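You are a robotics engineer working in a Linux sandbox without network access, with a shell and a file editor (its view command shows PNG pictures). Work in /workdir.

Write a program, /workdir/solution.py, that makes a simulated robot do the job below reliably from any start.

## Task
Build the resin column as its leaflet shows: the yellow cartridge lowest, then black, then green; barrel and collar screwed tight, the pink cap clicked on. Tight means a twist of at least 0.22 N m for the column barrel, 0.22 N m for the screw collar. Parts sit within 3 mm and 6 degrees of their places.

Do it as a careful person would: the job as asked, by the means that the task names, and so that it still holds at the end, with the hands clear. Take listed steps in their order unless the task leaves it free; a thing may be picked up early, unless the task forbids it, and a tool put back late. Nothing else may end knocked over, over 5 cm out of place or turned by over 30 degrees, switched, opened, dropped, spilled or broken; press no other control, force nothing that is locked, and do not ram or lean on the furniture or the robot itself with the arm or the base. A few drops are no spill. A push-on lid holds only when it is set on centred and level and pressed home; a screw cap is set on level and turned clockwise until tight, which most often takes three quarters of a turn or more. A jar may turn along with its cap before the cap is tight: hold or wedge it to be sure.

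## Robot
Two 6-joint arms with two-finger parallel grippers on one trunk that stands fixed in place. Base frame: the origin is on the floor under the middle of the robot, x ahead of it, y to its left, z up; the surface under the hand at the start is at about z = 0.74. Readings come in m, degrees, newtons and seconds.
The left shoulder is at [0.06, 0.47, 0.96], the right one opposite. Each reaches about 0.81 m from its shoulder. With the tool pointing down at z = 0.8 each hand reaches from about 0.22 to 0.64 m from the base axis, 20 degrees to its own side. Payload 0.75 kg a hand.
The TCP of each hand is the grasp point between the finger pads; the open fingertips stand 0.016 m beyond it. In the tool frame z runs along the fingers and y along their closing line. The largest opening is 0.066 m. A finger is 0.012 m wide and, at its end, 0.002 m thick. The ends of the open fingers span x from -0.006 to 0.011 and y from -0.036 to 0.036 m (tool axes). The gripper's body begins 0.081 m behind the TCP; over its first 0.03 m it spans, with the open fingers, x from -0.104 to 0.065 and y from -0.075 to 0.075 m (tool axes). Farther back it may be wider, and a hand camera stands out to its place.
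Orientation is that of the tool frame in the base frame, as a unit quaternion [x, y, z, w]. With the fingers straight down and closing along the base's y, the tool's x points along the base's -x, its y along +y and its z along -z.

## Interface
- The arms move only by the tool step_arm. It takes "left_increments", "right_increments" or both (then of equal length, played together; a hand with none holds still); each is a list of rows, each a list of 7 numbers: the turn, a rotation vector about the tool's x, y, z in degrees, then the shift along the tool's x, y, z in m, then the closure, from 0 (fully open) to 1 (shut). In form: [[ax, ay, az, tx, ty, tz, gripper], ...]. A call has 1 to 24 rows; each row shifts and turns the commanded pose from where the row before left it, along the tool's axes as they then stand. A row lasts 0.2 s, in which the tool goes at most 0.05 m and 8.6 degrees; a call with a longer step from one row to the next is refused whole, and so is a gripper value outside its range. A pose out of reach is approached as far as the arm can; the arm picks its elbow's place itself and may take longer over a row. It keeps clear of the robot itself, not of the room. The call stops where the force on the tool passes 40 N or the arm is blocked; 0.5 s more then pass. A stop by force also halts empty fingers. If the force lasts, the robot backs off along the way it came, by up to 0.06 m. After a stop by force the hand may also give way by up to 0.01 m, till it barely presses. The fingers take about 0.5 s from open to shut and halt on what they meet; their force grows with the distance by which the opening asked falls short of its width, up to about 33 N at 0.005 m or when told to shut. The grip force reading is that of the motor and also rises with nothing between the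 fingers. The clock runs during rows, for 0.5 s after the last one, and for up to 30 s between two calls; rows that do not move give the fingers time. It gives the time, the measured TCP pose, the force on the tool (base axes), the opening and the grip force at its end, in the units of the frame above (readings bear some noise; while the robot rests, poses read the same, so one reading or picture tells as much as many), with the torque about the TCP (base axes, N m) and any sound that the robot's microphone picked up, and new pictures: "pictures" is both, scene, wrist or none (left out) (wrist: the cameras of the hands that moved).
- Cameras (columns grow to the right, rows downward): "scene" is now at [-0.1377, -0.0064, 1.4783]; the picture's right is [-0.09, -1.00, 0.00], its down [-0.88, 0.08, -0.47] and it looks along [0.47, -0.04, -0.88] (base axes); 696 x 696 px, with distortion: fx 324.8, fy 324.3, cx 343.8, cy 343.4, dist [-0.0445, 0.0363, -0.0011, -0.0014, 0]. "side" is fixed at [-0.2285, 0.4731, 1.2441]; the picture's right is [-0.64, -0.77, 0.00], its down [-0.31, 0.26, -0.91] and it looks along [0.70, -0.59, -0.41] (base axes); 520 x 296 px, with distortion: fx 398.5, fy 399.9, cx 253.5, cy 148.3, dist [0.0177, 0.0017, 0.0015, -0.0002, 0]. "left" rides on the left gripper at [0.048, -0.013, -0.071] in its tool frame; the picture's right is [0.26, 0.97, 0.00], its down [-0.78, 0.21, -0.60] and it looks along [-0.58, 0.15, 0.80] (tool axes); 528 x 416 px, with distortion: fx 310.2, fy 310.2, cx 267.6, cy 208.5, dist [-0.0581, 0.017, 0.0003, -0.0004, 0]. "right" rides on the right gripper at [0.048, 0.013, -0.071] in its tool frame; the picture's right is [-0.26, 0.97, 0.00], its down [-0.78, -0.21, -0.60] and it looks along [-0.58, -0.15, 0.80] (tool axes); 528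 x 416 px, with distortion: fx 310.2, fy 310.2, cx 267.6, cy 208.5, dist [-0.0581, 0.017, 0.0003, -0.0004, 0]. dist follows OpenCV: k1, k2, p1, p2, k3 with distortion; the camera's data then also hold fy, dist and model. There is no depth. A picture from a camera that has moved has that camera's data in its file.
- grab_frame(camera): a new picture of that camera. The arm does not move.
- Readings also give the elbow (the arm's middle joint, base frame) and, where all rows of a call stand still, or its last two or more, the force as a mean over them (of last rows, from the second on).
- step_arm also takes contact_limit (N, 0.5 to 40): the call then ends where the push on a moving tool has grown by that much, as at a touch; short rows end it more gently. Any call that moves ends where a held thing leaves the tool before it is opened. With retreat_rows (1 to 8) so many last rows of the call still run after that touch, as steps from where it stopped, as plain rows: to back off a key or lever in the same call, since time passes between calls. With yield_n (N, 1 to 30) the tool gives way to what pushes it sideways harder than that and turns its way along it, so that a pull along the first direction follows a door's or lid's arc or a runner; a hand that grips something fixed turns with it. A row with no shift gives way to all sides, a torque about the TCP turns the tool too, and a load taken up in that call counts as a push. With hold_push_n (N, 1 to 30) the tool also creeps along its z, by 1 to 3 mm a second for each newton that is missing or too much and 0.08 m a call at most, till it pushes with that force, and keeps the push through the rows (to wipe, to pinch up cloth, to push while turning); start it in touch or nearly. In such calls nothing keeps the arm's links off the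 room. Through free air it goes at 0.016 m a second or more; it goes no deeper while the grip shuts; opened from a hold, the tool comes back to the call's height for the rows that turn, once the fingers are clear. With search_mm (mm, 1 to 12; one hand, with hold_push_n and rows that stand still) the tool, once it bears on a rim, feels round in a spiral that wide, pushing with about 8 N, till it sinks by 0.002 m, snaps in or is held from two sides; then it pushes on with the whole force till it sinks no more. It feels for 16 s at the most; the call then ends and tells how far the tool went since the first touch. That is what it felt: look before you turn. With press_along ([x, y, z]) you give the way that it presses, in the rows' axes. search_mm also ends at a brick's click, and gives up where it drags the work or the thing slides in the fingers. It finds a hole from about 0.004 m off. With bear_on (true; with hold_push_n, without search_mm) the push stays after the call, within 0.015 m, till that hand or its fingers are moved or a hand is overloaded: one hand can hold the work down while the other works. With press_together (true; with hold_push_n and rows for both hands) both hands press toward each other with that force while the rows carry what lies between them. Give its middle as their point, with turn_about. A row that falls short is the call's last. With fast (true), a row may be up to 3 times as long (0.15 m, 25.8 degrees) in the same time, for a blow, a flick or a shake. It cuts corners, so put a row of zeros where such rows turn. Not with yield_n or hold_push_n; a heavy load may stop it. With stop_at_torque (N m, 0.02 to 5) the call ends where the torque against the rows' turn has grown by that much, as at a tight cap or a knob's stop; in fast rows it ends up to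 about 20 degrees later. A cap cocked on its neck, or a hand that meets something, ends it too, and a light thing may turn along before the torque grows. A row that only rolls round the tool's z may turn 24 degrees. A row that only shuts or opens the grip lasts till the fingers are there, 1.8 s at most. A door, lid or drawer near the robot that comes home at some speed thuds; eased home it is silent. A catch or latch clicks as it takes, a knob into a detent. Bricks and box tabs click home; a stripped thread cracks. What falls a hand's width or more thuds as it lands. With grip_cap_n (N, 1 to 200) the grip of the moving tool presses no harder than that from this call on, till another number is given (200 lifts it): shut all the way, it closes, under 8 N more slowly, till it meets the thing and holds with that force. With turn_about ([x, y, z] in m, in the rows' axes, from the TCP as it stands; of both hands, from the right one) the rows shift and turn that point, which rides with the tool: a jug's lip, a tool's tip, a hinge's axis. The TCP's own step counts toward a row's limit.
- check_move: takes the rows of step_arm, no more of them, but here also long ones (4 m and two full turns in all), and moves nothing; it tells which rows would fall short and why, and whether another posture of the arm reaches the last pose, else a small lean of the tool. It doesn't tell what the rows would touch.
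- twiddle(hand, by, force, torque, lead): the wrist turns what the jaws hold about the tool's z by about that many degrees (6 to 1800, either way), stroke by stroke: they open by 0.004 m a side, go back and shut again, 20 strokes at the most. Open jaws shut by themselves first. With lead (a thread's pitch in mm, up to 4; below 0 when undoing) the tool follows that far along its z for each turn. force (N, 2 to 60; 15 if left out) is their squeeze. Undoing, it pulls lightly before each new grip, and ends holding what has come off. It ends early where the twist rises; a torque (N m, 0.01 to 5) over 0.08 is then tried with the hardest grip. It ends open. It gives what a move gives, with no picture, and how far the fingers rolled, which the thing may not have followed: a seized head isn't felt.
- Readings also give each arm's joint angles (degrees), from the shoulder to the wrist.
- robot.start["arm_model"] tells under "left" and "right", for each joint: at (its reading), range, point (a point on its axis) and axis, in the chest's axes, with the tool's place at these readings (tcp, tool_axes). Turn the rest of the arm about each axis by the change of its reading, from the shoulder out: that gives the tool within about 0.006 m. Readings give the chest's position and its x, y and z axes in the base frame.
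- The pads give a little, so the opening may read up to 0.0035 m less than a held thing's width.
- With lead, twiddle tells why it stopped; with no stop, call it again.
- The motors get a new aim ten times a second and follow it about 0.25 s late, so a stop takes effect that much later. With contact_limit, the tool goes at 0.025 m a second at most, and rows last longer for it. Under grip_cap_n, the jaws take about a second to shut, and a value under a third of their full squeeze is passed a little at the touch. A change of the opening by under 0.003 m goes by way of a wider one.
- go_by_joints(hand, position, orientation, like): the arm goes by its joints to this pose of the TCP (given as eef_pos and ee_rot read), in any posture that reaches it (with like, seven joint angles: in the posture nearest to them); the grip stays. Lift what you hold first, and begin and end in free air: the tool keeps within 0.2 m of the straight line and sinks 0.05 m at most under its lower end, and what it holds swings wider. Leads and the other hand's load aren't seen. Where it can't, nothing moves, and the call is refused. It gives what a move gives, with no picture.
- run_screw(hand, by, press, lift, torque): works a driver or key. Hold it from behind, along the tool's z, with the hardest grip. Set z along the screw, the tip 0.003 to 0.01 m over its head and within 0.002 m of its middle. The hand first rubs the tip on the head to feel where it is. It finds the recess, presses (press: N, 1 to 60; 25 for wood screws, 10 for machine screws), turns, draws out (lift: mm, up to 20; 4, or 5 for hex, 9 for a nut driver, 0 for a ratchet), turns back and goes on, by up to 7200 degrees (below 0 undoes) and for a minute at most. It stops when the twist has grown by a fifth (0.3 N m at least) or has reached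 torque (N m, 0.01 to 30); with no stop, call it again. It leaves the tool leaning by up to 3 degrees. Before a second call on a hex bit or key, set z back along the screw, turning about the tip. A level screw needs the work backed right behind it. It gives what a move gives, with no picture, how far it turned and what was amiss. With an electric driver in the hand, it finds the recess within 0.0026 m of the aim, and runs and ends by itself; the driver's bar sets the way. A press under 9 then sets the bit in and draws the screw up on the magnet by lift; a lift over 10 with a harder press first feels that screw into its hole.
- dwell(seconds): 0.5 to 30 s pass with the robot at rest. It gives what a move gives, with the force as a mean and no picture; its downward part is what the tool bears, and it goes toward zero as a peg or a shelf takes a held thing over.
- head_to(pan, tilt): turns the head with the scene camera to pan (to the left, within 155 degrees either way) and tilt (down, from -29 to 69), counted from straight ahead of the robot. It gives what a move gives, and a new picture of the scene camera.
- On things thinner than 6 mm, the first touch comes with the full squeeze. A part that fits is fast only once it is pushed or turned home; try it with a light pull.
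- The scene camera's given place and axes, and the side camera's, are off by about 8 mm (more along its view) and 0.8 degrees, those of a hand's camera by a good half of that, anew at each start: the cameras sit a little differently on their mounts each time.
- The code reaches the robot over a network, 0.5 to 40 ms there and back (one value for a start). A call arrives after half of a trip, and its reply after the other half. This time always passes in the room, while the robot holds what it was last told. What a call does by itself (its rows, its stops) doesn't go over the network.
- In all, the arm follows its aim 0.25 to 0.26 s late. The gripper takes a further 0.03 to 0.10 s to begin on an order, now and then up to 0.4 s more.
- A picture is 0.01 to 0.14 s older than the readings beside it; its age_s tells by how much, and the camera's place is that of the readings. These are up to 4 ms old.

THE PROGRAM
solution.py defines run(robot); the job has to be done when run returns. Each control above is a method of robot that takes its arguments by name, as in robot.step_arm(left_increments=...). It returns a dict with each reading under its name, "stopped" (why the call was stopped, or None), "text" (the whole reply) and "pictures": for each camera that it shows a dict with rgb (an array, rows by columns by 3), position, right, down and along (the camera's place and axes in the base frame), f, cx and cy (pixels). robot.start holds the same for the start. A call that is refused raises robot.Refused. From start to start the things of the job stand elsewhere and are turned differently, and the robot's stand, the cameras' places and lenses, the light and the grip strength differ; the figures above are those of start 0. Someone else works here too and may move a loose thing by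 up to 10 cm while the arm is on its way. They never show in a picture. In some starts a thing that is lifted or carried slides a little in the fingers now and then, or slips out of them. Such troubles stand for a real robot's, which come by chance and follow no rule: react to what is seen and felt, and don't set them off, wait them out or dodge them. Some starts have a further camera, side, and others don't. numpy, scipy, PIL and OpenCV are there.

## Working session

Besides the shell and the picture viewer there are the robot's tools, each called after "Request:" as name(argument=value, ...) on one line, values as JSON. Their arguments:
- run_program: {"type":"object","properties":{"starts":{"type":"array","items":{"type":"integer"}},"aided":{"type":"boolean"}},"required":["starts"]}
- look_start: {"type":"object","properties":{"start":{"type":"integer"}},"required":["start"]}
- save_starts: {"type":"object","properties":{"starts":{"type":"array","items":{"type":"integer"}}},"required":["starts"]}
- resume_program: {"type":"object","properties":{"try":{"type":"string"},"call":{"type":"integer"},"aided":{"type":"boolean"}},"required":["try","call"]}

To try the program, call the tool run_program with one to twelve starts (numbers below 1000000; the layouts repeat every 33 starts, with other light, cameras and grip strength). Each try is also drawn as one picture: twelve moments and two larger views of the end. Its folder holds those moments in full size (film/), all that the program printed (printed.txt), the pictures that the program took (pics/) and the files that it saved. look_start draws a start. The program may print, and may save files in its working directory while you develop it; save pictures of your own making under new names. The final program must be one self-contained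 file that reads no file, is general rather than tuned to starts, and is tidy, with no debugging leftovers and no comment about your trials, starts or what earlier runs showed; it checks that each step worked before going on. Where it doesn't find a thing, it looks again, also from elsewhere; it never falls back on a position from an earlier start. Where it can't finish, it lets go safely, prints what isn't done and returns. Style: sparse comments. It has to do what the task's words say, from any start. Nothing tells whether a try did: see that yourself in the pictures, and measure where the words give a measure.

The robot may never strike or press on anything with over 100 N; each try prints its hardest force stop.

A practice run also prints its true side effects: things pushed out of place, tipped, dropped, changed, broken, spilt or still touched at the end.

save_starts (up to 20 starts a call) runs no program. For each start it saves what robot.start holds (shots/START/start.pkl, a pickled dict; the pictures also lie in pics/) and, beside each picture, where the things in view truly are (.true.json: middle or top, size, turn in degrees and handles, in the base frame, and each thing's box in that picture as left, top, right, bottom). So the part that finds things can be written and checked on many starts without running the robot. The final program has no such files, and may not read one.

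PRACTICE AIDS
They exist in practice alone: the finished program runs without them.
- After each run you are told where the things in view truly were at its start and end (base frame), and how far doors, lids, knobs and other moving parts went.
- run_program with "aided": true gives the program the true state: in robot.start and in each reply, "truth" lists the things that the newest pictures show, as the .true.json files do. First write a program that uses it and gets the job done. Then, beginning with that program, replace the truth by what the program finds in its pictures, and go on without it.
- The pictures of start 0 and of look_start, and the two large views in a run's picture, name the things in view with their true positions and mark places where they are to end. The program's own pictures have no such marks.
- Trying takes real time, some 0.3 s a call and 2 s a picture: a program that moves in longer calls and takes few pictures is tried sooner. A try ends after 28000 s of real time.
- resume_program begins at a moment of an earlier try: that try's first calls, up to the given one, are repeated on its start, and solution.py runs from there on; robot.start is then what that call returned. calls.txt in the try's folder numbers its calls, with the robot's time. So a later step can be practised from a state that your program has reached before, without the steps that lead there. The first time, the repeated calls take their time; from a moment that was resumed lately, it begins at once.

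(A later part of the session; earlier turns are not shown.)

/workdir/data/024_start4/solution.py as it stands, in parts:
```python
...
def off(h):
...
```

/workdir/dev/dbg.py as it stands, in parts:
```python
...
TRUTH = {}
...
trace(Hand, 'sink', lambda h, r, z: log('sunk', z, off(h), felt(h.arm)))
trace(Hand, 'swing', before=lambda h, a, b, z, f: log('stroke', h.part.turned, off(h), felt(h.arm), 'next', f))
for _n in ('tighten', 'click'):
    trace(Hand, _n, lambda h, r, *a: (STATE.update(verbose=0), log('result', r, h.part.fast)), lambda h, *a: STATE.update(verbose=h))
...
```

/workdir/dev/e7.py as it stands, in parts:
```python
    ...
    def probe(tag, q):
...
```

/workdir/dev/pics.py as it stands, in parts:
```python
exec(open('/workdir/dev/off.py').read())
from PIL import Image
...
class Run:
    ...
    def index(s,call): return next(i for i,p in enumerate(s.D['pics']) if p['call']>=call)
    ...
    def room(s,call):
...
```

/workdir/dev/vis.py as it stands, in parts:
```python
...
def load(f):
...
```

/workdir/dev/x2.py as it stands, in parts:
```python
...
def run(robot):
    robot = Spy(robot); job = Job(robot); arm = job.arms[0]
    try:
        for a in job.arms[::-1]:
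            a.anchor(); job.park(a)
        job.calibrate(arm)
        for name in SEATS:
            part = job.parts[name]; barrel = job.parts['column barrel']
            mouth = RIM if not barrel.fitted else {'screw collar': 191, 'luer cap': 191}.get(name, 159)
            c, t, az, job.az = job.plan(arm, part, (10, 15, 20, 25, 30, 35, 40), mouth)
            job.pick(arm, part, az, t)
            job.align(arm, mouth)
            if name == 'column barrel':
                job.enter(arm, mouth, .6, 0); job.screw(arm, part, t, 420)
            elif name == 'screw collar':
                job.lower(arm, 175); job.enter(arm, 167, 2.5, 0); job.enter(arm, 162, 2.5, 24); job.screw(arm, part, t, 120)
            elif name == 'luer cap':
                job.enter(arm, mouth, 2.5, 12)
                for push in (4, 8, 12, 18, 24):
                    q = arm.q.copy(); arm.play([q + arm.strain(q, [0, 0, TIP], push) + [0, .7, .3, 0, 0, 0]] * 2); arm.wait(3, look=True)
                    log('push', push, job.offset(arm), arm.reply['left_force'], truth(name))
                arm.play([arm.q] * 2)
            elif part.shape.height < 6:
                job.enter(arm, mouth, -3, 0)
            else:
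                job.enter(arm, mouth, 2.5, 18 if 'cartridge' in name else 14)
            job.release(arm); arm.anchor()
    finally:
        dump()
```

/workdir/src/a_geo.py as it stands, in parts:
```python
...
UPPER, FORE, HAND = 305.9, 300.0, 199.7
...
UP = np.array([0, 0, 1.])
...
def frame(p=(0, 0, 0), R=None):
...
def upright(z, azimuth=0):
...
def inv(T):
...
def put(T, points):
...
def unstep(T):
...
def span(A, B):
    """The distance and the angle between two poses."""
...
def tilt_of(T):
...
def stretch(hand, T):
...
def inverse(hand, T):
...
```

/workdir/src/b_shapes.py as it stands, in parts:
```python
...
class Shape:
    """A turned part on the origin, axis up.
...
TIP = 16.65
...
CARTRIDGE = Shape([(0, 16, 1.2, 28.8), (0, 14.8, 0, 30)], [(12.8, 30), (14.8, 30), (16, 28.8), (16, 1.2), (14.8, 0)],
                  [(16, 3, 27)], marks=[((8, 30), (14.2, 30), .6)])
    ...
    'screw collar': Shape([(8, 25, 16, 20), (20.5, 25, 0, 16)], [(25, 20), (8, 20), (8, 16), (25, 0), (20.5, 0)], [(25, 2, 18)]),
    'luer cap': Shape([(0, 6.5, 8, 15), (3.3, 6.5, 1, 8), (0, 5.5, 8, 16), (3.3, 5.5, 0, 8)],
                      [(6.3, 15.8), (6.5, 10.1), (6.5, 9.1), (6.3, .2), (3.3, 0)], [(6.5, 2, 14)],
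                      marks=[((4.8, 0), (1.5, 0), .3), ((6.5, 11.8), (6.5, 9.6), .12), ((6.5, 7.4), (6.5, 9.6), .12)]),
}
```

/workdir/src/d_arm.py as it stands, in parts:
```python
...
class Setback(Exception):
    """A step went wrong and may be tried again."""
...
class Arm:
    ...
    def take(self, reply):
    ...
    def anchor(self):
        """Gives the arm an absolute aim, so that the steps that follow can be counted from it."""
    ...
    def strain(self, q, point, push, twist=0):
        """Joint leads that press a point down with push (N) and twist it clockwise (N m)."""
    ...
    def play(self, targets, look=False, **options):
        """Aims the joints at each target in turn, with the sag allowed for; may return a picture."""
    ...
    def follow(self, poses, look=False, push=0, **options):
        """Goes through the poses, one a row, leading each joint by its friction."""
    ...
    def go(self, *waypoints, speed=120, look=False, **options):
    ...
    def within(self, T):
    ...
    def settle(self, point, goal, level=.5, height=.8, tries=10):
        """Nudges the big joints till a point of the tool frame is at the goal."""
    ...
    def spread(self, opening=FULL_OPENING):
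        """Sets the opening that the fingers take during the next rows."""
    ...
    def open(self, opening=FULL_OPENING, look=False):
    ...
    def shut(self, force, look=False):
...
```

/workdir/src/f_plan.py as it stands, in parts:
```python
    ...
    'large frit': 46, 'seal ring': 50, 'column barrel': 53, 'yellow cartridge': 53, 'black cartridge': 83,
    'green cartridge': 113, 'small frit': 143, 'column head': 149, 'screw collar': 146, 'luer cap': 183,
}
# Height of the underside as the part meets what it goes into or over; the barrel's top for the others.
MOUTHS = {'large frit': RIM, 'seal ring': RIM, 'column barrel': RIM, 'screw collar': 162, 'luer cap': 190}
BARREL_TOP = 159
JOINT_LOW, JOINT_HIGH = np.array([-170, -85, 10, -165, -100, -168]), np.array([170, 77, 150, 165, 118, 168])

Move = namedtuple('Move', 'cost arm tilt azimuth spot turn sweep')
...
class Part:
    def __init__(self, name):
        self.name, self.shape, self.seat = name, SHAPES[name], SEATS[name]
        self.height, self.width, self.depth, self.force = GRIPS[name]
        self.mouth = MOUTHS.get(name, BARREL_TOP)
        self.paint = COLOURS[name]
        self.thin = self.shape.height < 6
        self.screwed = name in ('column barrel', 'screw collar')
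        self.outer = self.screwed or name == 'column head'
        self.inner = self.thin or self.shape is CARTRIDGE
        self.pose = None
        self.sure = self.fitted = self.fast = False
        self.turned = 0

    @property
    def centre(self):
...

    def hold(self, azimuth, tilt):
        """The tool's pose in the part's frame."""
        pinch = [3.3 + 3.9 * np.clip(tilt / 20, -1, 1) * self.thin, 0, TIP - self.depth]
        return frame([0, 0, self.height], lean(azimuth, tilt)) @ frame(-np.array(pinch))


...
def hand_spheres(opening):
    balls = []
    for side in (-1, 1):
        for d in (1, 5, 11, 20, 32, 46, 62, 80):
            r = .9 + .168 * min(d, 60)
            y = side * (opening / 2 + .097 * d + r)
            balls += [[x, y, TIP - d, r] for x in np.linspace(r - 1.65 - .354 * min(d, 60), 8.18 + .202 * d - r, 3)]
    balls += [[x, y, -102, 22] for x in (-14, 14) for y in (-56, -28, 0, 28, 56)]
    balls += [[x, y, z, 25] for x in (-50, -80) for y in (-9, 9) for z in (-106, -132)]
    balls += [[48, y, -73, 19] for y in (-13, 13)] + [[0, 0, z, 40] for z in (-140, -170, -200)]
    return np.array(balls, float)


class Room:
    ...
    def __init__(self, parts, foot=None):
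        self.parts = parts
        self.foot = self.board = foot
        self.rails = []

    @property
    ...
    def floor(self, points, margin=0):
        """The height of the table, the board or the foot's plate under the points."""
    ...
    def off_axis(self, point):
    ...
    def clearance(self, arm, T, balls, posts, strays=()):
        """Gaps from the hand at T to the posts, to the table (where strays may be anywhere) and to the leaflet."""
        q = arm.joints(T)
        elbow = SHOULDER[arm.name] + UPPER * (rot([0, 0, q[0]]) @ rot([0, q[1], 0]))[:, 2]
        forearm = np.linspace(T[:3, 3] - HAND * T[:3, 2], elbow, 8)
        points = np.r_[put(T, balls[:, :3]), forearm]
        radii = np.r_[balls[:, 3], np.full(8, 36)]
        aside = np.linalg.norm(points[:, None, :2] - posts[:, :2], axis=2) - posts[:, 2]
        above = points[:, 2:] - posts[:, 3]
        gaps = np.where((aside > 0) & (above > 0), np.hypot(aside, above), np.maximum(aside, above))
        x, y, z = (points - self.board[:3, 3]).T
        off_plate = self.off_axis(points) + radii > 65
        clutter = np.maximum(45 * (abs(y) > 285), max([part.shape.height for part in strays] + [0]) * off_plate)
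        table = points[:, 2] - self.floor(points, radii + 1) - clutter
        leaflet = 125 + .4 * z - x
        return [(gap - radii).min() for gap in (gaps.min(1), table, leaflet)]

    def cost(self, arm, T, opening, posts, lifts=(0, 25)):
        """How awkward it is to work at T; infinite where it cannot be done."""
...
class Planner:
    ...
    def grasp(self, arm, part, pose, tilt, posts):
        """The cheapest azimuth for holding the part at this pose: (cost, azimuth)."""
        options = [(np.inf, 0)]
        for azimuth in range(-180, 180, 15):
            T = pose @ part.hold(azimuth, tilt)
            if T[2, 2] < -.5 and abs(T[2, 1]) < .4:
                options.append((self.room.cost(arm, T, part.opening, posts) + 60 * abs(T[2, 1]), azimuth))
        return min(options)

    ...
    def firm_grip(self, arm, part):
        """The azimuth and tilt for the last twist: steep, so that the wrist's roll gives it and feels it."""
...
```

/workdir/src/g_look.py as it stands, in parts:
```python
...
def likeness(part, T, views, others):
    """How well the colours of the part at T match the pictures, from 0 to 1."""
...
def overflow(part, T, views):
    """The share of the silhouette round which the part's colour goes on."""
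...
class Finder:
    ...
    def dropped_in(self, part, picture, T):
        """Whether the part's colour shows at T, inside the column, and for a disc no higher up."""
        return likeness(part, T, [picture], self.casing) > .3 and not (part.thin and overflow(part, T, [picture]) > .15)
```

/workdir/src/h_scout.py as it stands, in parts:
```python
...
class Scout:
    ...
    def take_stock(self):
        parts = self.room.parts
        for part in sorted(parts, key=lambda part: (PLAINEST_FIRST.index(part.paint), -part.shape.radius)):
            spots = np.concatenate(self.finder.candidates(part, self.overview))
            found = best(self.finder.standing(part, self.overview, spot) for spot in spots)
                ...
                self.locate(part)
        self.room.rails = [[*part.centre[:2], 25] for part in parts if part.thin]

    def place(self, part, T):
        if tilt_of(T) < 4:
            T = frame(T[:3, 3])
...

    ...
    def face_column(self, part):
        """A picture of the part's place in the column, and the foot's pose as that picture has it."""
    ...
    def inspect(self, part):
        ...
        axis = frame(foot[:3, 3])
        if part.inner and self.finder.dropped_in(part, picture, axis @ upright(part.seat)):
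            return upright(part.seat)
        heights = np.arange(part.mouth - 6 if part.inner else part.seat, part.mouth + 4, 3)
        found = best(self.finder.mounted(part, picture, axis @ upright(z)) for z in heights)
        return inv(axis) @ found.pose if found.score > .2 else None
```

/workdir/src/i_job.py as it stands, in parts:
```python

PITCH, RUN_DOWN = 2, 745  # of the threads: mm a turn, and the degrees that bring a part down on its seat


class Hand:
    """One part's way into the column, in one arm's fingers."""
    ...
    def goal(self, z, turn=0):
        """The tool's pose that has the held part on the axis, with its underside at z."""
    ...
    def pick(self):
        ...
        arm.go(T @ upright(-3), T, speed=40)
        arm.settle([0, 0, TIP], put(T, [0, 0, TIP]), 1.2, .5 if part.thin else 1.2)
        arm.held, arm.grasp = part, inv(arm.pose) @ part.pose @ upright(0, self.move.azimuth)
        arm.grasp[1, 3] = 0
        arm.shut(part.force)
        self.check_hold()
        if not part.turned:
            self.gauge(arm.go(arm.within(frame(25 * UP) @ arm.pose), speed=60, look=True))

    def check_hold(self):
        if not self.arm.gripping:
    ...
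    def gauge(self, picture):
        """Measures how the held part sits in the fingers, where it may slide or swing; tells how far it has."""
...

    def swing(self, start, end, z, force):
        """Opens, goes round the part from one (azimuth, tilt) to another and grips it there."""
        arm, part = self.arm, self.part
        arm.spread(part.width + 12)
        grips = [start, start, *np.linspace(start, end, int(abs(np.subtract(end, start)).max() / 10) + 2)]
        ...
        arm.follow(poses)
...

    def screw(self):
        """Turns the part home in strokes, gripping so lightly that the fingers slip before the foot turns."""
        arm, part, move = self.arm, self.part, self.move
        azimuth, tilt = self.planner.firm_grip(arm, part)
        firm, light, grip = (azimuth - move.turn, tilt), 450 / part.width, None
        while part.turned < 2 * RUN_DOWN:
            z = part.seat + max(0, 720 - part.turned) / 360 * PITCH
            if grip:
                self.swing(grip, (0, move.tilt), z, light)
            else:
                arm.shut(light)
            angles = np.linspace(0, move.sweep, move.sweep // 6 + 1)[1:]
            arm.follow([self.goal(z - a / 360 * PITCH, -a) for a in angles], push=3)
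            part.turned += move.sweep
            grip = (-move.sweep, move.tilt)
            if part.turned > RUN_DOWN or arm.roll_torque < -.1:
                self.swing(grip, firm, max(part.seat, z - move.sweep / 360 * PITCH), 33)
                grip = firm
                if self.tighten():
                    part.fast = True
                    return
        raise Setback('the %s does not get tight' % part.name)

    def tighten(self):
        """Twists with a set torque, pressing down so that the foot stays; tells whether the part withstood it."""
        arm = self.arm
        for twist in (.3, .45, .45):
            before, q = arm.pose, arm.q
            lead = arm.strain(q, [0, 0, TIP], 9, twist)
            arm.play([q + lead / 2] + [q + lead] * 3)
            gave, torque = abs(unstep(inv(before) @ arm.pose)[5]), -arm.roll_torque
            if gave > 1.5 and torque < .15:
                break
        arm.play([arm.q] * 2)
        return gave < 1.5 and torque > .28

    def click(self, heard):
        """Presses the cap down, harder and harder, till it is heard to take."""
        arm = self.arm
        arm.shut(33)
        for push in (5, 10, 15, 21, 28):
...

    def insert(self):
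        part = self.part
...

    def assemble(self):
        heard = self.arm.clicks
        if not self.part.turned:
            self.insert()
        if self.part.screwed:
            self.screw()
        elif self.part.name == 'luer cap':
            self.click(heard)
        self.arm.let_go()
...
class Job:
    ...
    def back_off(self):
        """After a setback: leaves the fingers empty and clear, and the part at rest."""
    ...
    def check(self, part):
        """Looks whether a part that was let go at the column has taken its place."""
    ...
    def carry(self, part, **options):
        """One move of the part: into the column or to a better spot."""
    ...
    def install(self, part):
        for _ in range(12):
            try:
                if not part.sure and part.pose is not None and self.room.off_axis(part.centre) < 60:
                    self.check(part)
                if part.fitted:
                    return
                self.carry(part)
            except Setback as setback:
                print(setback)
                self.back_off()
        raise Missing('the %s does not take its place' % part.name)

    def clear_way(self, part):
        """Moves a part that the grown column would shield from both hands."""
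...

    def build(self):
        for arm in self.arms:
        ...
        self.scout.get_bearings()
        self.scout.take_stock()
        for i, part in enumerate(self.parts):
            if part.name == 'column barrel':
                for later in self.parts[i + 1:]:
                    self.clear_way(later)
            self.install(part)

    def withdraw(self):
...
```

Request:
run_program(starts=[0])

```text
start 0: the program ran to its end; ended at 8 s after 172 calls; force stops 0; side effects: none; picture: runs/025_start0/film.png
truly, at the start (base frame, m): large frit middle [0.37, 0.085, 0.76], turned -90.0 degrees; seal ring middle [0.37, -0.145, 0.76], turned -90.0 degrees; resin cartridge middle [0.288, 0.133, 0.755], turned -116.0 degrees; carbon cartridge middle [0.426, 0.178, 0.763], turned -95.0 degrees; guard cartridge middle [0.569, -0.084, 0.763], turned -95.0 degrees; small frit middle [0.37, 0.17, 0.76], turned -90.0 degrees; column head middle [0.329, -0.019, 0.769], turned 37.0 degrees; column barrel middle [0.553, 0.11, 0.801], turned 95.0 degrees; screw collar middle [0.51, -0.186, 0.758], turned -84.0 degrees; luer cap middle [0.328, -0.081, 0.756], turned -19.0 degrees; column foot middle [0.47, -0.03, 0.777], turned -90.0 degrees; column kit board middle [0.44, -0.03, 0.749], turned -90.0 degrees; blue scrub top middle [0.47, 0.435, 0.758]; resin column leaflet middle [0.722, 0.002, 0.873], turned -84.0 degrees
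truly, at the end (base frame, m): large frit middle [0.37, 0.085, 0.76], turned -90.0 degrees; seal ring middle [0.37, -0.145, 0.76], turned -90.0 degrees; resin cartridge middle [0.288, 0.133, 0.755], turned -116.0 degrees; carbon cartridge middle [0.426, 0.178, 0.763], turned -95.0 degrees; guard cartridge middle [0.569, -0.084, 0.763], turned -95.0 degrees; small frit middle [0.37, 0.17, 0.76], turned -90.0 degrees; column head middle [0.329, -0.019, 0.769], turned 37.0 degrees; column barrel middle [0.553, 0.11, 0.801], turned 95.0 degrees; screw collar middle [0.51, -0.186, 0.758], turned -84.0 degrees; luer cap middle [0.328, -0.081, 0.756], turned -19.0 degrees; folded scrub top middle [0.459, -0.474, 0.769], turned -89.0 degrees; blue scrub top middle [0.47, 0.435, 0.758]; folded scrub top middle [0.476, -0.469, 0.749], turned -91.0 degrees
```

```bash
cd /workdir; python - <<'E'
import pickle,re,collections
o=pickle.load(open('runs/025_start0/probe.pkl','rb'))
print(o[0][2][:900]); print('--'); print(o[20][2][:900])
c=collections.Counter(re.sub(r'-?\d+(\.\d+)?','#',l)[:140] for _,_,t in o for l in t.split('\n'))
for k,v in c.most_common(14): print(v,k)
E
```

```text
left hand would fall short: row 1, 2, 3, 4, 5, 6, 7, 8, 9, 10, 11, 14, 15, 16, 17, 18, 19, 20, 21, 22, 23, 24 (row 1: joint 2 at its end (1 is at the shoulder); short by 0.073 m and 3.0 degrees; no clear posture reaches the last pose from here)
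--
left hand would fall short: row 15, 16, 17, 18, 19, 20, 21, 22, 23, 24 (row 15: the arm would meet the robot's body; short by 0.017 m and 0.0 degrees; no clear posture reaches the last pose from here)
32 left hand would fall short: row #, #, #, #, #, #, #, #, #, #, #, #, #, #, #, #, #, #, #, #, #, #, #, # (row #: joint # at its end (# is at t
26 every row is in reach
13 left hand would fall short: row #, #, #, #, #, #, #, #, #, # (row #: the arm would meet the robot's body; short by # m and # degrees; no cle
10 left hand would fall short: row #, #, #, #, #, #, #, #, #, #, #, #, #, #, #, #, #, # (row #: the arm would meet the robot's body; short by #
9 left hand would fall short: row #, #, #, #, #, #, #, #, # (row #: the arm would meet the robot's body; short by # m and # degrees; no clear 
5 left hand would fall short: row #, #, #, #, #, #, #, #, #, #, # (row #: the arm would meet the robot's body; short by # m and # degrees; no 
4 left hand would fall short: row #, #, #, #, #, #, #, #, #, #, #, #, # (row #: the arm would meet the robot's body; short by # m and # degree
4 right hand would fall short: row #, #, #, #, #, #, #, #, #, #, #, #, # (row #: the arm would meet the robot's body; short by # m and # degre
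3 left hand would fall short: row #, #, #, #, #, #, #, #, #, #, #, #, #, #, #, #, #, #, #, #, #, # (row #: joint # at its end (# is at the sho
3 left hand would fall short: row #, #, #, #, #, #, #, #, #, #, #, #, #, #, #, #, #, #, # (row #: joint # at its end (# is at the shoulder); s
3 left hand would fall short: row #, #, #, #, #, #, #, #, #, #, #, #, #, # (row #: the arm would meet the robot's body; short by # m and # deg
3 left hand would fall short: row #, #, #, #, #, #, #, #, #, #, #, #, #, #, #, # (row #: the arm would meet the robot's body; short by # m and
3 left hand would fall short: row #, #, #, #, #, #, #, #, #, #, #, # (row #: the arm would meet the robot's body; short by # m and # degrees; 
3 left hand would fall short: row #, #, #, #, #, #, #, # (row #: the arm would meet the robot's body; short by # m and # degrees; no clear pos
```

```bash
cd /workdir; cat > /tmp/v.py <<'E'
exec(open('/workdir/dev/off.py').read())
import re
o=pickle.load(open('runs/025_start0/probe.pkl','rb'))
for name,Ts,t in o:
    m=re.search(r"\(row (\d+): (.*?);",t)
    if not m: continue
    k=int(m[1])-1; T=Ts[k]; q=inverse(name,T)
    if 'body' in m[2]:
        b=hand_spheres(66); P=put(T,b[:,:3]); i=(np.hypot(P[:,0],P[:,1])-b[:,3]).argmin(); j=(P[:,0]-b[:,3]).argmin()
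        print(name[0],T[:3,3].round(),T[:3,2].round(1),T[:3,0].round(1),'wrist',(T[:3,3]-HAND*T[:3,2]).round(),'near %.0f'%(np.hypot(*P[i,:2])-b[i,3]),P[i].round(),'minx %.0f'%(P[j,0]-b[j,3]))
    elif k>1: print(name[0],m[2][:22],q.round())
E
python /tmp/v.py | cut -c1-170 | awk 'NR<=90'
```

```text
l [ 250. -100.  760.] [ 0.3 -0.3 -0.9] [-0.6  0.6 -0.4] wrist [190. -40. 941.] near 154 [190. -40. 941.] minx 149
l [ 280. -100.  760.] [ 0.5 -0.5 -0.7] [-0.5  0.5 -0.7] wrist [180.  -0. 901.] near 140 [180.   0. 901.] minx 140
l [ 325. -100.  830.] [ 0.7  0.  -0.7] [0.7 0.3 0.7] wrist [ 184. -100.  971.] near 169 [ 184. -100.  971.] minx 144
l [ 205. -100.  830.] [ 0.3 -0.3 -0.9] [-0.6  0.6 -0.4] wrist [ 145.  -40. 1011.] near 111 [ 145.  -40. 1011.] minx 104
l [ 220. -100.  830.] [ 0.5 -0.5 -0.7] [-0.5  0.5 -0.7] wrist [120.  -0. 971.] near 80 [120.   0. 971.] minx 80
l [220.   0. 760.] [ 0.  0. -1.] [-1.  0. -0.] wrist [220.   0. 960.] near 153 [172. -13. 833.] minx 153
l [205.   0. 760.] [ 0.  0. -1.] [1.  0.3 0. ] wrist [205.   0. 960.] near 102 [126. -16. 866.] minx 101
l [265.   0. 760.] [ 0.4  0.  -0.9] [-0.9  0.  -0.4] wrist [181.   0. 941.] near 140 [180.   0. 941.] minx 140
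l [325.   0. 760.] [ 0.4  0.  -0.9] [0.9 0.3 0.4] wrist [241.   0. 941.] near 173 [198. -16. 846.] minx 173
l [295.   0. 760.] [ 0.7  0.  -0.7] [-0.7  0.  -0.7] wrist [154.   0. 901.] near 114 [154.   0. 901.] minx 114
l [325.   0. 760.] [ 0.7  0.  -0.7] [0.7 0.3 0.7] wrist [184.   0. 901.] near 144 [184.   0. 901.] minx 144
l [235.   0. 760.] [ 0. -0. -1.] [-0.7  0.7 -0. ] wrist [235.   0. 960.] near 166 [186. -30. 862.] minx 164
l [250.   0. 760.] [ 0.3 -0.3 -0.9] [-0.6  0.6 -0.4] wrist [190.  60. 941.] near 149 [171.  -0. 847.] minx 149
l [280.   0. 760.] [ 0.5 -0.5 -0.7] [-0.5  0.5 -0.7] wrist [180. 100. 901.] near 161 [182.  18. 822.] minx 140
l [175.   0. 830.] [ 0.  0. -1.] [-1.  0. -0.] wrist [ 175.    0. 1030.] near 109 [127. -13. 903.] minx 108
l [190.   0. 830.] [ 0.  0. -1.] [1.  0.3 0. ] wrist [ 190.    0. 1030.] near 87 [111. -16. 936.] minx 86
l [190.   0. 830.] [ 0.4  0.  -0.9] [-0.9  0.  -0.4] wrist [ 106.    0. 1011.] near 65 [ 105.    0. 1011.] minx 65
l [205.   0. 830.] [ 0.4  0.  -0.9] [0.9 0.3 0.4] wrist [ 121.    0. 1011.] near 54 [ 78. -16. 916.] minx 53
l [190.   0. 830.] [ 0.7  0.  -0.7] [-0.7  0.  -0.7] wrist [ 49.   0. 971.] near 9 [ 49.   0. 971.] minx 9
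l [325.   0. 830.] [ 0.7  0.  -0.7] [0.7 0.3 0.7] wrist [184.   0. 971.] near 144 [184.   0. 971.] minx 144
l [205.   0. 830.] [ 0. -0. -1.] [-0.7  0.7 -0. ] wrist [ 205.    0. 1030.] near 136 [156. -30. 932.] minx 134
l [205.   0. 830.] [ 0.3 -0.3 -0.9] [-0.6  0.6 -0.4] wrist [ 145.   60. 1011.] near 104 [126.  -0. 917.] minx 104
l [220.   0. 830.] [ 0.5 -0.5 -0.7] [-0.5  0.5 -0.7] wrist [120. 100. 971.] near 102 [122.  18. 892.] minx 80
l [220. 100. 760.] [ 0.  0. -1.] [-1.  0. -0.] wrist [220. 100. 960.] near 174 [172.  87. 833.] minx 153
l [205. 100. 760.] [ 0.  0. -1.] [1.  0.3 0. ] wrist [205. 100. 960.] near 123 [132.  67. 866.] minx 101
l [265. 100. 760.] [ 0.4  0.  -0.9] [-0.9  0.  -0.4] wrist [181. 100. 941.] near 166 [180. 100. 941.] minx 140
l [325. 100. 760.] [ 0.4  0.  -0.9] [0.9 0.3 0.4] wrist [241. 100. 941.] near 188 [203.  67. 849.] minx 173
l [295. 100. 760.] [ 0.7  0.  -0.7] [-0.7  0.  -0.7] wrist [154. 100. 901.] near 143 [154. 100. 901.] minx 114
l [325. 100. 760.] [ 0.7  0.  -0.7] [0.7 0.3 0.7] wrist [184. 100. 901.] near 167 [180.  67. 802.] minx 144
l [235. 100. 760.] [ 0. -0. -1.] [-0.7  0.7 -0. ] wrist [235. 100. 960.] near 176 [186.  70. 862.] minx 164
l [250. 100. 760.] [ 0.3 -0.3 -0.9] [-0.6  0.6 -0.4] wrist [190. 160. 941.] near 176 [171. 100. 847.] minx 149
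l [175. 100. 830.] [ 0.  0. -1.] [-1.  0. -0.] wrist [ 175.  100. 1030.] near 135 [127.  87. 903.] minx 108
l [190. 100. 830.] [ 0.  0. -1.] [1.  0.3 0. ] wrist [ 190.  100. 1030.] near 109 [117.  67. 936.] minx 86
l [190. 100. 830.] [ 0.4  0.  -0.9] [-0.9  0.  -0.4] wrist [ 106.  100. 1011.] near 105 [ 105.  100. 1011.] minx 65
l [205. 100. 830.] [ 0.4  0.  -0.9] [0.9 0.3 0.4] wrist [ 121.  100. 1011.] near 81 [ 83.  67. 919.] minx 53
l [190. 100. 830.] [ 0.7  0.  -0.7] [-0.7  0.  -0.7] wrist [ 49. 100. 971.] near 71 [ 49. 100. 971.] minx 9
l [325. 100. 830.] [ 0.7  0.  -0.7] [0.7 0.3 0.7] wrist [184. 100. 971.] near 167 [180.  67. 872.] minx 144
l [205. 100. 830.] [ 0. -0. -1.] [-0.7  0.7 -0. ] wrist [ 205.  100. 1030.] near 149 [156.  70. 932.] minx 134
l [205. 100. 830.] [ 0.3 -0.3 -0.9] [-0.6  0.6 -0.4] wrist [ 145.  160. 1011.] near 139 [126. 100. 917.] minx 104
l [220. 200. 760.] [ 0.  0. -1.] [-1.  0. -0.] wrist [220. 200. 960.] near 229 [206. 144. 862.] minx 153
l [205. 200. 760.] [ 0.  0. -1.] [1.  0.3 0. ] wrist [205. 200. 960.] near 187 [132. 167. 866.] minx 101
l [265. 200. 760.] [ 0.4  0.  -0.9] [-0.9  0.  -0.4] wrist [181. 200. 941.] near 229 [180. 200. 941.] minx 140
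l [325. 200. 760.] [ 0.4  0.  -0.9] [0.9 0.3 0.4] wrist [241. 200. 941.] near 238 [203. 167. 849.] minx 173
l [295. 200. 760.] [ 0.7  0.  -0.7] [-0.7  0.  -0.7] wrist [154. 200. 901.] near 212 [154. 200. 901.] minx 114
l [325. 200. 760.] [ 0.7  0.  -0.7] [0.7 0.3 0.7] wrist [184. 200. 901.] near 220 [180. 167. 802.] minx 144
l [235. 200. 760.] [ 0. -0. -1.] [-0.7  0.7 -0. ] wrist [235. 200. 960.] near 230 [186. 170. 862.] minx 164
l [250. 200. 760.] [ 0.3 -0.3 -0.9] [-0.6  0.6 -0.4] wrist [190. 260. 941.] near 240 [189. 182. 858.] minx 149
l [310. 200. 760.] [ 0.3 -0.3 -0.9] [ 0.8 -0.4  0.4] wrist [250. 260. 941.] near 283 [241. 187. 854.] minx 175
l joint 4 at its end (1  [-46.  39. 132. 179.  36. -18.]
l [175. 200. 830.] [ 0.  0. -1.] [-1.  0. -0.] wrist [ 175.  200. 1030.] near 194 [161. 144. 932.] minx 108
l [190. 200. 830.] [ 0.  0. -1.] [1.  0.3 0. ] wrist [ 190.  200. 1030.] near 179 [117. 167. 936.] minx 86
l [190. 200. 830.] [ 0.4  0.  -0.9] [-0.9  0.  -0.4] wrist [ 106.  200. 1011.] near 175 [134. 144. 917.] minx 65
l [205. 200. 830.] [ 0.4  0.  -0.9] [0.9 0.3 0.4] wrist [ 121.  200. 1011.] near 161 [ 83. 167. 919.] minx 53
l [190. 200. 830.] [ 0.7  0.  -0.7] [-0.7  0.  -0.7] wrist [ 49. 200. 971.] near 158 [108. 144. 892.] minx 9
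l [325. 200. 830.] [ 0.7  0.  -0.7] [0.7 0.3 0.7] wrist [184. 200. 971.] near 220 [180. 167. 872.] minx 144
l [205. 200. 830.] [ 0. -0. -1.] [-0.7  0.7 -0. ] wrist [ 205.  200. 1030.] near 209 [156. 170. 932.] minx 134
l [205. 200. 830.] [ 0.3 -0.3 -0.9] [-0.6  0.6 -0.4] wrist [ 145.  260. 1011.] near 210 [144. 182. 928.] minx 104
l joint 6 at its end (1  [-38.  27. 111.  -9.  18. 177.]
l joint 4 at its end (1  [-46.  22. 134. 178.  21. -17.]
l joint 6 at its end (1  [-43.   1. 125.  -7.   9. 170.]
r [250. 100. 760.] [ 0.3  0.3 -0.9] [-0.6 -0.6 -0.4] wrist [190.  40. 941.] near 154 [190.  40. 941.] minx 149
r [280. 100. 760.] [ 0.5  0.5 -0.7] [-0.5 -0.5 -0.7] wrist [180.   0. 901.] near 140 [180.   0. 901.] minx 140
r [220.  -0. 760.] [ 0.  0. -1.] [-1.  0. -0.] wrist [220.  -0. 960.] near 153 [172. -13. 833.] minx 153
r [265.  -0. 760.] [ 0.4  0.  -0.9] [-0.9  0.  -0.4] wrist [181.  -0. 941.] near 140 [180.   0. 941.] minx 140
r [295.  -0. 760.] [ 0.7  0.  -0.7] [-0.7  0.  -0.7] wrist [154.  -0. 901.] near 114 [154.   0. 901.] minx 114
r [235.  -0. 760.] [ 0.  0. -1.] [-0.7 -0.7 -0. ] wrist [235.  -0. 960.] near 166 [186.  30. 862.] minx 164
r [250.  -0. 760.] [ 0.3  0.3 -0.9] [-0.6 -0.6 -0.4] wrist [190. -60. 941.] near 149 [171.   0. 847.] minx 149
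r [280.  -0. 760.] [ 0.5  0.5 -0.7] [-0.5 -0.5 -0.7] wrist [ 180. -100.  901.] near 161 [182. -18. 822.] minx 140
r [ 220. -100.  760.] [ 0.  0. -1.] [-1.  0. -0.] wrist [ 220. -100.  960.] near 174 [172. -87. 833.] minx 153
r [ 265. -100.  760.] [ 0.4  0.  -0.9] [-0.9  0.  -0.4] wrist [ 181. -100.  941.] near 166 [ 180. -100.  941.] minx 140
r [ 295. -100.  760.] [ 0.7  0.  -0.7] [-0.7  0.  -0.7] wrist [ 154. -100.  901.] near 143 [ 154. -100.  901.] minx 114
r [ 235. -100.  760.] [ 0.  0. -1.] [-0.7 -0.7 -0. ] wrist [ 235. -100.  960.] near 176 [186. -70. 862.] minx 164
r [ 250. -100.  760.] [ 0.3  0.3 -0.9] [-0.6 -0.6 -0.4] wrist [ 190. -160.  941.] near 176 [ 171. -100.  847.] minx 149
r [ 220. -200.  760.] [ 0.  0. -1.] [-1.  0. -0.] wrist [ 220. -200.  960.] near 229 [ 206. -144.  862.] minx 153
r [ 265. -200.  760.] [ 0.4  0.  -0.9] [-0.9  0.  -0.4] wrist [ 181. -200.  941.] near 229 [ 180. -200.  941.] minx 140
r [ 295. -200.  760.] [ 0.7  0.  -0.7] [-0.7  0.  -0.7] wrist [ 154. -200.  901.] near 212 [ 154. -200.  901.] minx 114
r [ 235. -200.  760.] [ 0.  0. -1.] [-0.7 -0.7 -0. ] wrist [ 235. -200.  960.] near 230 [ 186. -170.  862.] minx 164
r [ 250. -200.  760.] [ 0.3  0.3 -0.9] [-0.6 -0.6 -0.4] wrist [ 190. -260.  941.] near 240 [ 189. -182.  858.] minx 149
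```

```bash
cd /workdir; cp -r src dev/src_024; python - <<'E'
import re
def sub(f,a,b):
    s=open(f).read(); assert s.count(a)==1,(f,a,s.count(a)); open(f,'w').write(s.replace(a,b))
sub('src/b_shapes.py',"""    'luer cap': Shape([(0, 6.5, 8, 15), (3.3, 6.5, 1, 8), (0, 5.5, 8, 16), (3.3, 5.5, 0, 8)],
                      [(6.3, 15.8), (6.5, 10.1), (6.5, 9.1), (6.3, .2), (3.3, 0)], [(6.5, 2, 14)],
                      marks=[((4.8, 0), (1.5, 0), .3), ((6.5, 11.8), (6.5, 9.6), .12), ((6.5, 7.4), (6.5, 9.6), .12)]),""",
"""    'luer cap': Shape([(0, 6.4, 8, 15), (3.3, 6.3, 0, 8), (0, 5.6, 8, 16)],
                      [(5.6, 16), (6.4, 15.1), (6.2, 0), (3.3, 0)], [(6.35, 2, 14)],
                      marks=[((4.8, 0), (1.5, 0), .3), ((6.4, 11), (6.4, 8.8), .12), ((6.4, 6.6), (6.4, 8.8), .12)]),""")
sub('src/f_plan.py',"""    balls += [[x, y, z, 25] for x in (-50, -80) for y in (-9, 9) for z in (-106, -132)]
""","""    balls += [[x, y, z, 25] for x in (-50, -80) for y in (-9, 9) for z in (-106, -132)]
    balls += [[-96, y, -89, 11] for y in (-20, 0, 20)]
""")
E
cat > /tmp/v.py <<'E'
exec(open('/workdir/dev/off.py').read())
import re
o=pickle.load(open('runs/025_start0/probe.pkl','rb'))
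res=[]
for name,Ts,t in o:
    m=re.search(r"\(row (\d+): (.*?);",t)
    if not m: continue
    k=int(m[1])-1; T=Ts[k]; q=inverse(name,T)
    if 'body' in m[2]:
        b=hand_spheres(66); P=put(T,b[:,:3]); res.append([(np.maximum(P[:,0]-X,P[:,2]-Z)-b[:,3]).min() for X,Z in ((180,820),(190,820),(200,820),(190,835),(200,835))])
    elif 'joint 2' in m[2] and stretch(name,T)<600: print(m[2][:20],q.round(),stretch(name,T).round())
res=np.array(res); print(np.percentile(res,[0,25,50,75,100],axis=0))
E
python /tmp/v.py | cut -c1-170 | tail -22
```

```text
[[-29.1  -39.1  -47.43 -39.1  -49.1 ]
 [ -8.35 -18.35 -26.72 -20.94 -28.35]
 [ -6.    -7.    -9.56 -17.13 -21.72]
 [  0.73  -6.    -6.72 -13.83 -16.27]
 [  4.49   1.86  -3.8   -5.59 -12.52]]
```

```bash
cd /workdir; cat > dev/sub.py <<'E'
def sub(f,a,b):
    f='/workdir/src/'+f if '/' not in f else f
    s=open(f).read(); assert s.count(a)==1,(f,a,s.count(a)); open(f,'w').write(s.replace(a,b))
E
python - <<'E'
exec(open('dev/sub.py').read())
sub('f_plan.py',"'luer cap': 190}","'luer cap': 191}")
sub('f_plan.py',"BARREL_TOP = 159\n","BARREL_TOP = 159\nCHASSIS_FRONT, CHASSIS_TOP = 198, 835\n")
sub('f_plan.py',"        self.turned = 0\n","        self.turned, self.failed_grasps = 0, []\n")
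sub('f_plan.py',"        self.rails = []\n","        self.rails = np.zeros((0, 3))\n")
sub('f_plan.py','''        """Gaps from the hand at T to the posts, to the table (where strays may be anywhere) and to the leaflet."""''',
 '''        """Gaps from the hand at T to posts and chassis, to the table (strays may be anywhere) and to the leaflet."""''')
sub('f_plan.py','''        x, y, z = (points - self.board[:3, 3]).T
        off_plate = self.off_axis(points) + radii > 65
        clutter = np.maximum(45 * (abs(y) > 285), max([part.shape.height for part in strays] + [0]) * off_plate)
        table = points[:, 2] - self.floor(points, radii + 1) - clutter
        leaflet = 125 + .4 * z - x
        return [(gap - radii).min() for gap in (gaps.min(1), table, leaflet)]
''','''        chassis = np.maximum(points[:, 0] - CHASSIS_FRONT, points[:, 2] - CHASSIS_TOP)
        x, y, z = (points - self.board[:3, 3]).T
        off_plate = self.off_axis(points) + radii > 65
        on_rails = (np.linalg.norm(points[:, None, :2] - self.rails[:, :2], axis=2) < self.rails[:, 2] + 10).any(1)
        clutter = np.max([45 * (abs(y) > 285), 10 * (on_rails & (radii > 10)),
                          max([part.shape.height for part in strays] + [0]) * off_plate], 0)
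        table = points[:, 2] - self.floor(points, radii + 1) - clutter
        leaflet = 125 + .4 * z - x
        return [(gap - radii).min() for gap in (np.minimum(gaps.min(1), chassis), table, leaflet)]
''')
sub('f_plan.py','''                options.append((self.room.cost(arm, T, part.opening, posts) + 60 * abs(T[2, 1]), azimuth))
''','''                failures = sum(by is arm and (span(A, T) < 20).all() for by, A in part.failed_grasps)
                options.append((self.room.cost(arm, T, part.opening, posts) + 60 * (abs(T[2, 1]) + failures), azimuth))
''')
sub('h_scout.py',"self.room.rails = [[*part.centre[:2], 25] for part in parts if part.thin]","self.room.rails = np.array([[*part.centre[:2], 25] for part in parts if part.thin])")
sub('h_scout.py',"if tilt_of(T) < 4:","if tilt_of(T) < 4:")
sub('h_scout.py','''        if part.inner and self.finder.dropped_in(part, picture, axis @ upright(part.seat)):
            return upright(part.seat)
        heights = np.arange(part.mouth - 6 if part.inner else part.seat, part.mouth + 4, 3)
''','''        if part.thin and self.finder.dropped_in(part, picture, axis @ upright(part.seat)):
            return upright(part.seat)
        heights = np.arange(part.mouth - 6 if part.thin else part.seat, part.mouth + 4, 3)
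''')
sub('h_scout.py',"if found.score > .2 else None","if found.score > .16 else None")
sub('g_look.py','''        """Whether the part's colour shows at T, inside the column, and for a disc no higher up."""
        return likeness(part, T, [picture], self.casing) > .3 and not (part.thin and overflow(part, T, [picture]) > .15)''',
'''        """Whether a disc's colour shows at T, inside the column, and no higher up."""
        return likeness(part, T, [picture], self.casing) > .3 and overflow(part, T, [picture]) < .15''')
sub('f_plan.py',"        self.inner = self.thin or self.shape is CARTRIDGE\n","")
sub('i_job.py','''        arm.settle([0, 0, TIP], put(T, [0, 0, TIP]), 1.2, .5 if part.thin else 1.2)
        arm.held''','''        arm.settle([0, 0, TIP], put(T, [0, 0, TIP]), 1.2, .5 if part.thin else 1.2)
        part.failed_grasps.append((arm, T))
        if (span(arm.pose, T) > [4, 5]).any():
            raise Setback('the hand does not get to the %s' % part.name)
        arm.held''')
sub('i_job.py','''            self.gauge(arm.go(arm.within(frame(25 * UP) @ arm.pose), speed=60, look=True))
''','''            self.gauge(arm.go(arm.within(frame(25 * UP) @ arm.pose), speed=60, look=True))
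        part.failed_grasps.clear()
''')
s=open('src/i_job.py').read()
a=s.index("    def screw(self):"); b=s.index("    def insert(self):")
s=s[:a]+'''    def screw(self):
        """Turns the part home in strokes, gripping so lightly that the fingers slip before the foot turns."""
        arm, part, move = self.arm, self.part, self.move
        azimuth, tilt = self.planner.firm_grip(arm, part)
        firm, light, grip = (azimuth - move.turn, tilt), 450 / part.width, None
        while part.turned < 2 * RUN_DOWN:
            if grip:
                self.swing(grip, (0, move.tilt), light)
            else:
                arm.shut(light)
            sweep = int(np.clip(RUN_DOWN - part.turned, 30, move.sweep))
            angles = np.linspace(0, sweep, sweep // 6 + 1)[1:]
            arm.follow([self.goal(part.level(a), -a) for a in angles], push=3)
            part.turned += sweep
            grip = (-sweep, move.tilt)
            for _ in range(4 * (part.turned >= RUN_DOWN or arm.roll_torque < -.1)):
                self.swing(grip, firm, 33)
                grip, (torque, gave) = firm, self.twist()
                part.fast = torque > .3 and gave < 3
                if part.fast:
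                    return
                if torque < .08:
                    break
        raise Setback('the %s does not get tight' % part.name)

    def twist(self):
        """Twists with a set torque, pressing down so that the foot stays; tells the torque met and the turn."""
        arm, before = self.arm, self.arm.pose
        for twist in (.3, .45, .45, .45):
            lead = arm.strain(arm.q, [0, 0, TIP], 9, twist)
            arm.play([arm.q + lead / 2] + [arm.q + lead] * 3)
            torque = -arm.roll_torque
            if twist > .3 and torque < .08:
                break
        gave = abs(unstep(inv(before) @ arm.pose)[5])
        arm.play([arm.q] * 2)
        return torque, gave

    def click(self, heard):
        """Presses the cap down, harder and harder, till it is heard to take."""
        arm, part = self.arm, self.part
        for push in (4, 8, 12, 17, 22, 28):
            if arm.clicks > heard or not -4 < self.height - part.seat < (6 if push < 10 else 3):
                break
            if push == 8:
                arm.shut(33)
            arm.play([arm.q + arm.strain(arm.q, arm.grasp[:3, 3], push)] * 3)
        arm.play([arm.q] * 2)
        part.fast = arm.clicks > heard
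        if not part.fast:
            raise Setback('the cap does not click')

'''+s[b:]
open('src/i_job.py','w').write(s)
sub('i_job.py',"def swing(self, start, end, z, force):","def swing(self, start, end, force):")
sub('i_job.py','''        arm, part = self.arm, self.part
        arm.spread(part.width + 12)''','''        arm, part, z = self.arm, self.part, self.part.level()
        arm.spread(part.width + 12)''')
sub('i_job.py','''

PITCH, RUN_DOWN = 2, 745  # of the threads: mm a turn, and the degrees that bring a part down on its seat
''','')
sub('f_plan.py',"BARREL_TOP = 159\n","BARREL_TOP = 159\nPITCH, RUN_DOWN = 2, 745  # of the threads: mm a turn, and the degrees that bring a part down on its seat\n")
sub('f_plan.py','''    def hold(self, azimuth, tilt):''','''    def level(self, more=0):
        """The height of a screwed part's underside after so many more degrees."""
        return self.seat + max(0, RUN_DOWN - self.turned - more) / 360 * PITCH

    def hold(self, azimuth, tilt):''')
sub('f_plan.py',"'screw collar': 146,","'screw collar': 146.5,")
sub('i_job.py','''        for _ in range(12):
            try:
                if not part.sure and part.pose is not None and self.room.off_axis(part.centre) < 60:
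                    self.check(part)
                if part.fitted:
                    return
                self.carry(part)
            except Setback as setback:
                print(setback)
                self.back_off()
''','''        troubled = False
        for _ in range(12):
            try:
                if not part.sure and part.pose is not None and self.room.off_axis(part.centre) < 60:
                    self.check(part)
                elif troubled:
                    self.scout.face_column(part)
                if part.fitted:
                    return
                troubled = False
                self.carry(part)
            except Setback as setback:
                print(setback)
                troubled = True
                self.back_off()
''')
sub('/workdir/dev/dbg.py',"before=lambda h, a, b, z, f:","before=lambda h, a, b, f:")
sub('/workdir/dev/dbg.py',"('tighten', 'click')","('twist', 'click')")
E
head -3 src/i_job.py
cat > dev/mkresume.py <<'E'
# mkresume.py RUN CALL -> dev/state.py
import sys,pickle,base64,os
name,call=sys.argv[1],int(sys.argv[2])
f='/workdir/data/'+name if os.path.exists('/workdir/data/'+name) else '/workdir/runs/'+name
D=pickle.load(open(f+'/data.pkl','rb'))['pics']
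m=next((p for p in D if p['call']>call),D[-1]); last=[p for p in D if p['call']<=call][-1]
arms={}
for p in D:
    if p['grey'] is not None and p['arm'] not in arms: arms[p['arm']]=(p['errors'],p['grey'])
cal={p['arm']:p['errors'] for p in D}
for a in ('left','right'):
    if a not in arms: arms[a]=(cal[a],list(arms.values())[0][1])
first=next(p for p in D if all(v[0] is not None for v in p['parts'].values()))
rails=[[*first['parts'][n][0][:2,3],25] for n in ('large frit','seal ring','small frit')]
S=dict(arms=arms,foot=m['foot'],board=m['board'],parts=m['parts'],rails=rails,active=last['arm'],truth=m['truth'])
open('/workdir/dev/state.py','w').write('''

import base64
S = pickle.loads(base64.b64decode(%r))
def _build(job):
    for k, v in S['truth'].items(): TRUTH.setdefault(k, v)
    for arm in job.arms:
        arm.errors, arm.grey = S['arms'][arm.name]
        arm.anchor()
        if arm.name == S['active']: job.scout.active = arm
    job.room.foot, job.room.board, job.room.rails = S['foot'], S['board'], np.array(S['rails'])
    for p in job.parts:
        p.pose, p.sure, p.fitted = S['parts'][p.name]; p.fast = p.fitted
    job.assemble()
Job.build = _build
'''%base64.b64encode(pickle.dumps(S)))
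E
python - <<'E'
exec(open('/workdir/dev/sub.py').read())
sub('i_job.py','''        self.scout.take_stock()
        for i, part in enumerate(self.parts):
            if part.name == 'column barrel':
                for later in self.parts[i + 1:]:
                    self.clear_way(later)
            self.install(part)
''','''        self.scout.take_stock()
        self.assemble()
''')
sub('i_job.py','''    def build(self):''','''    def assemble(self):
        for i, part in enumerate(self.parts):
            if part.name == 'column barrel' and not part.fitted:
                for later in self.parts[i + 1:]:
                    self.clear_way(later)
            self.install(part)

    def build(self):''')
E
python dev/mkresume.py 024_start35 306; ./build.sh dev/dbg.py dev/state.py
```

```text
class Hand:
1740 solution.py
```

Request:
resume_program(try="024_start35", call=306, aided=true)

```text
start 35: the program ran to its end; ended at 773 s after 22 calls; force stops 0; side effects: none; picture: runs/026_start35/film.png
truly, at the start (base frame, m): large frit middle [0.37, 0.285, 0.76], turned -90.0 degrees; seal ring middle [0.37, 0.055, 0.76], turned -90.0 degrees; resin cartridge middle [0.346, 0.125, 0.763], turned -118.0 degrees; carbon cartridge middle [0.274, 0.062, 0.755], turned 121.0 degrees; guard cartridge middle [0.369, 0.184, 0.763], turned -137.0 degrees; small frit middle [0.37, 0.37, 0.761], turned -90.0 degrees; column head middle [0.537, 0.268, 0.769], turned -116.0 degrees; column barrel middle [0.545, 0.341, 0.802], turned 127.0 degrees; screw collar middle [0.53, -0.009, 0.758], turned 152.0 degrees; luer cap middle [0.46, -0.005, 0.756], turned -56.0 degrees; column foot middle [0.47, 0.17, 0.777], turned -90.0 degrees; column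 kit board middle [0.44, 0.17, 0.749], turned -90.0 degrees; folded scrub top middle [0.459, -0.274, 0.769], turned -89.0 degrees; folded scrub top middle [0.476, -0.269, 0.749], turned -91.0 degrees; blue scrub top middle [0.47, 0.635, 0.758]; resin column leaflet middle [0.736, 0.144, 0.873], turned -87.0 degrees
truly, at the end (base frame, m): large frit middle [0.464, 0.169, 0.796], turned -100.0 degrees; seal ring middle [0.464, 0.169, 0.8], turned -87.0 degrees; resin cartridge middle [0.464, 0.17, 0.816], turned -117.0 degrees; carbon cartridge middle [0.464, 0.169, 0.846], turned 138.0 degrees; guard cartridge middle [0.464, 0.168, 0.876], turned -120.0 degrees; small frit middle [0.464, 0.168, 0.893], turned -34.0 degrees; column head middle [0.464, 0.169, 0.918], turned -143.0 degrees; column barrel middle [0.464, 0.169, 0.854], turned 147.0 degrees; screw collar middle [0.464, 0.169, 0.905], turned 127.0 degrees; luer cap middle [0.464, 0.169, 0.939], turned -47.0 degrees; folded scrub top middle [0.459, -0.274, 0.769], turned -89.0 degrees; folded scrub top middle [0.476, -0.269, 0.749], turned -91.0 degrees; column foot middle [0.464, 0.169, 0.777], turned -98.0 degrees; column kit board middle [0.439, 0.173, 0.749], turned -90.0 degrees; blue scrub top middle [0.47, 0.635, 0.758]
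The column is built.
```

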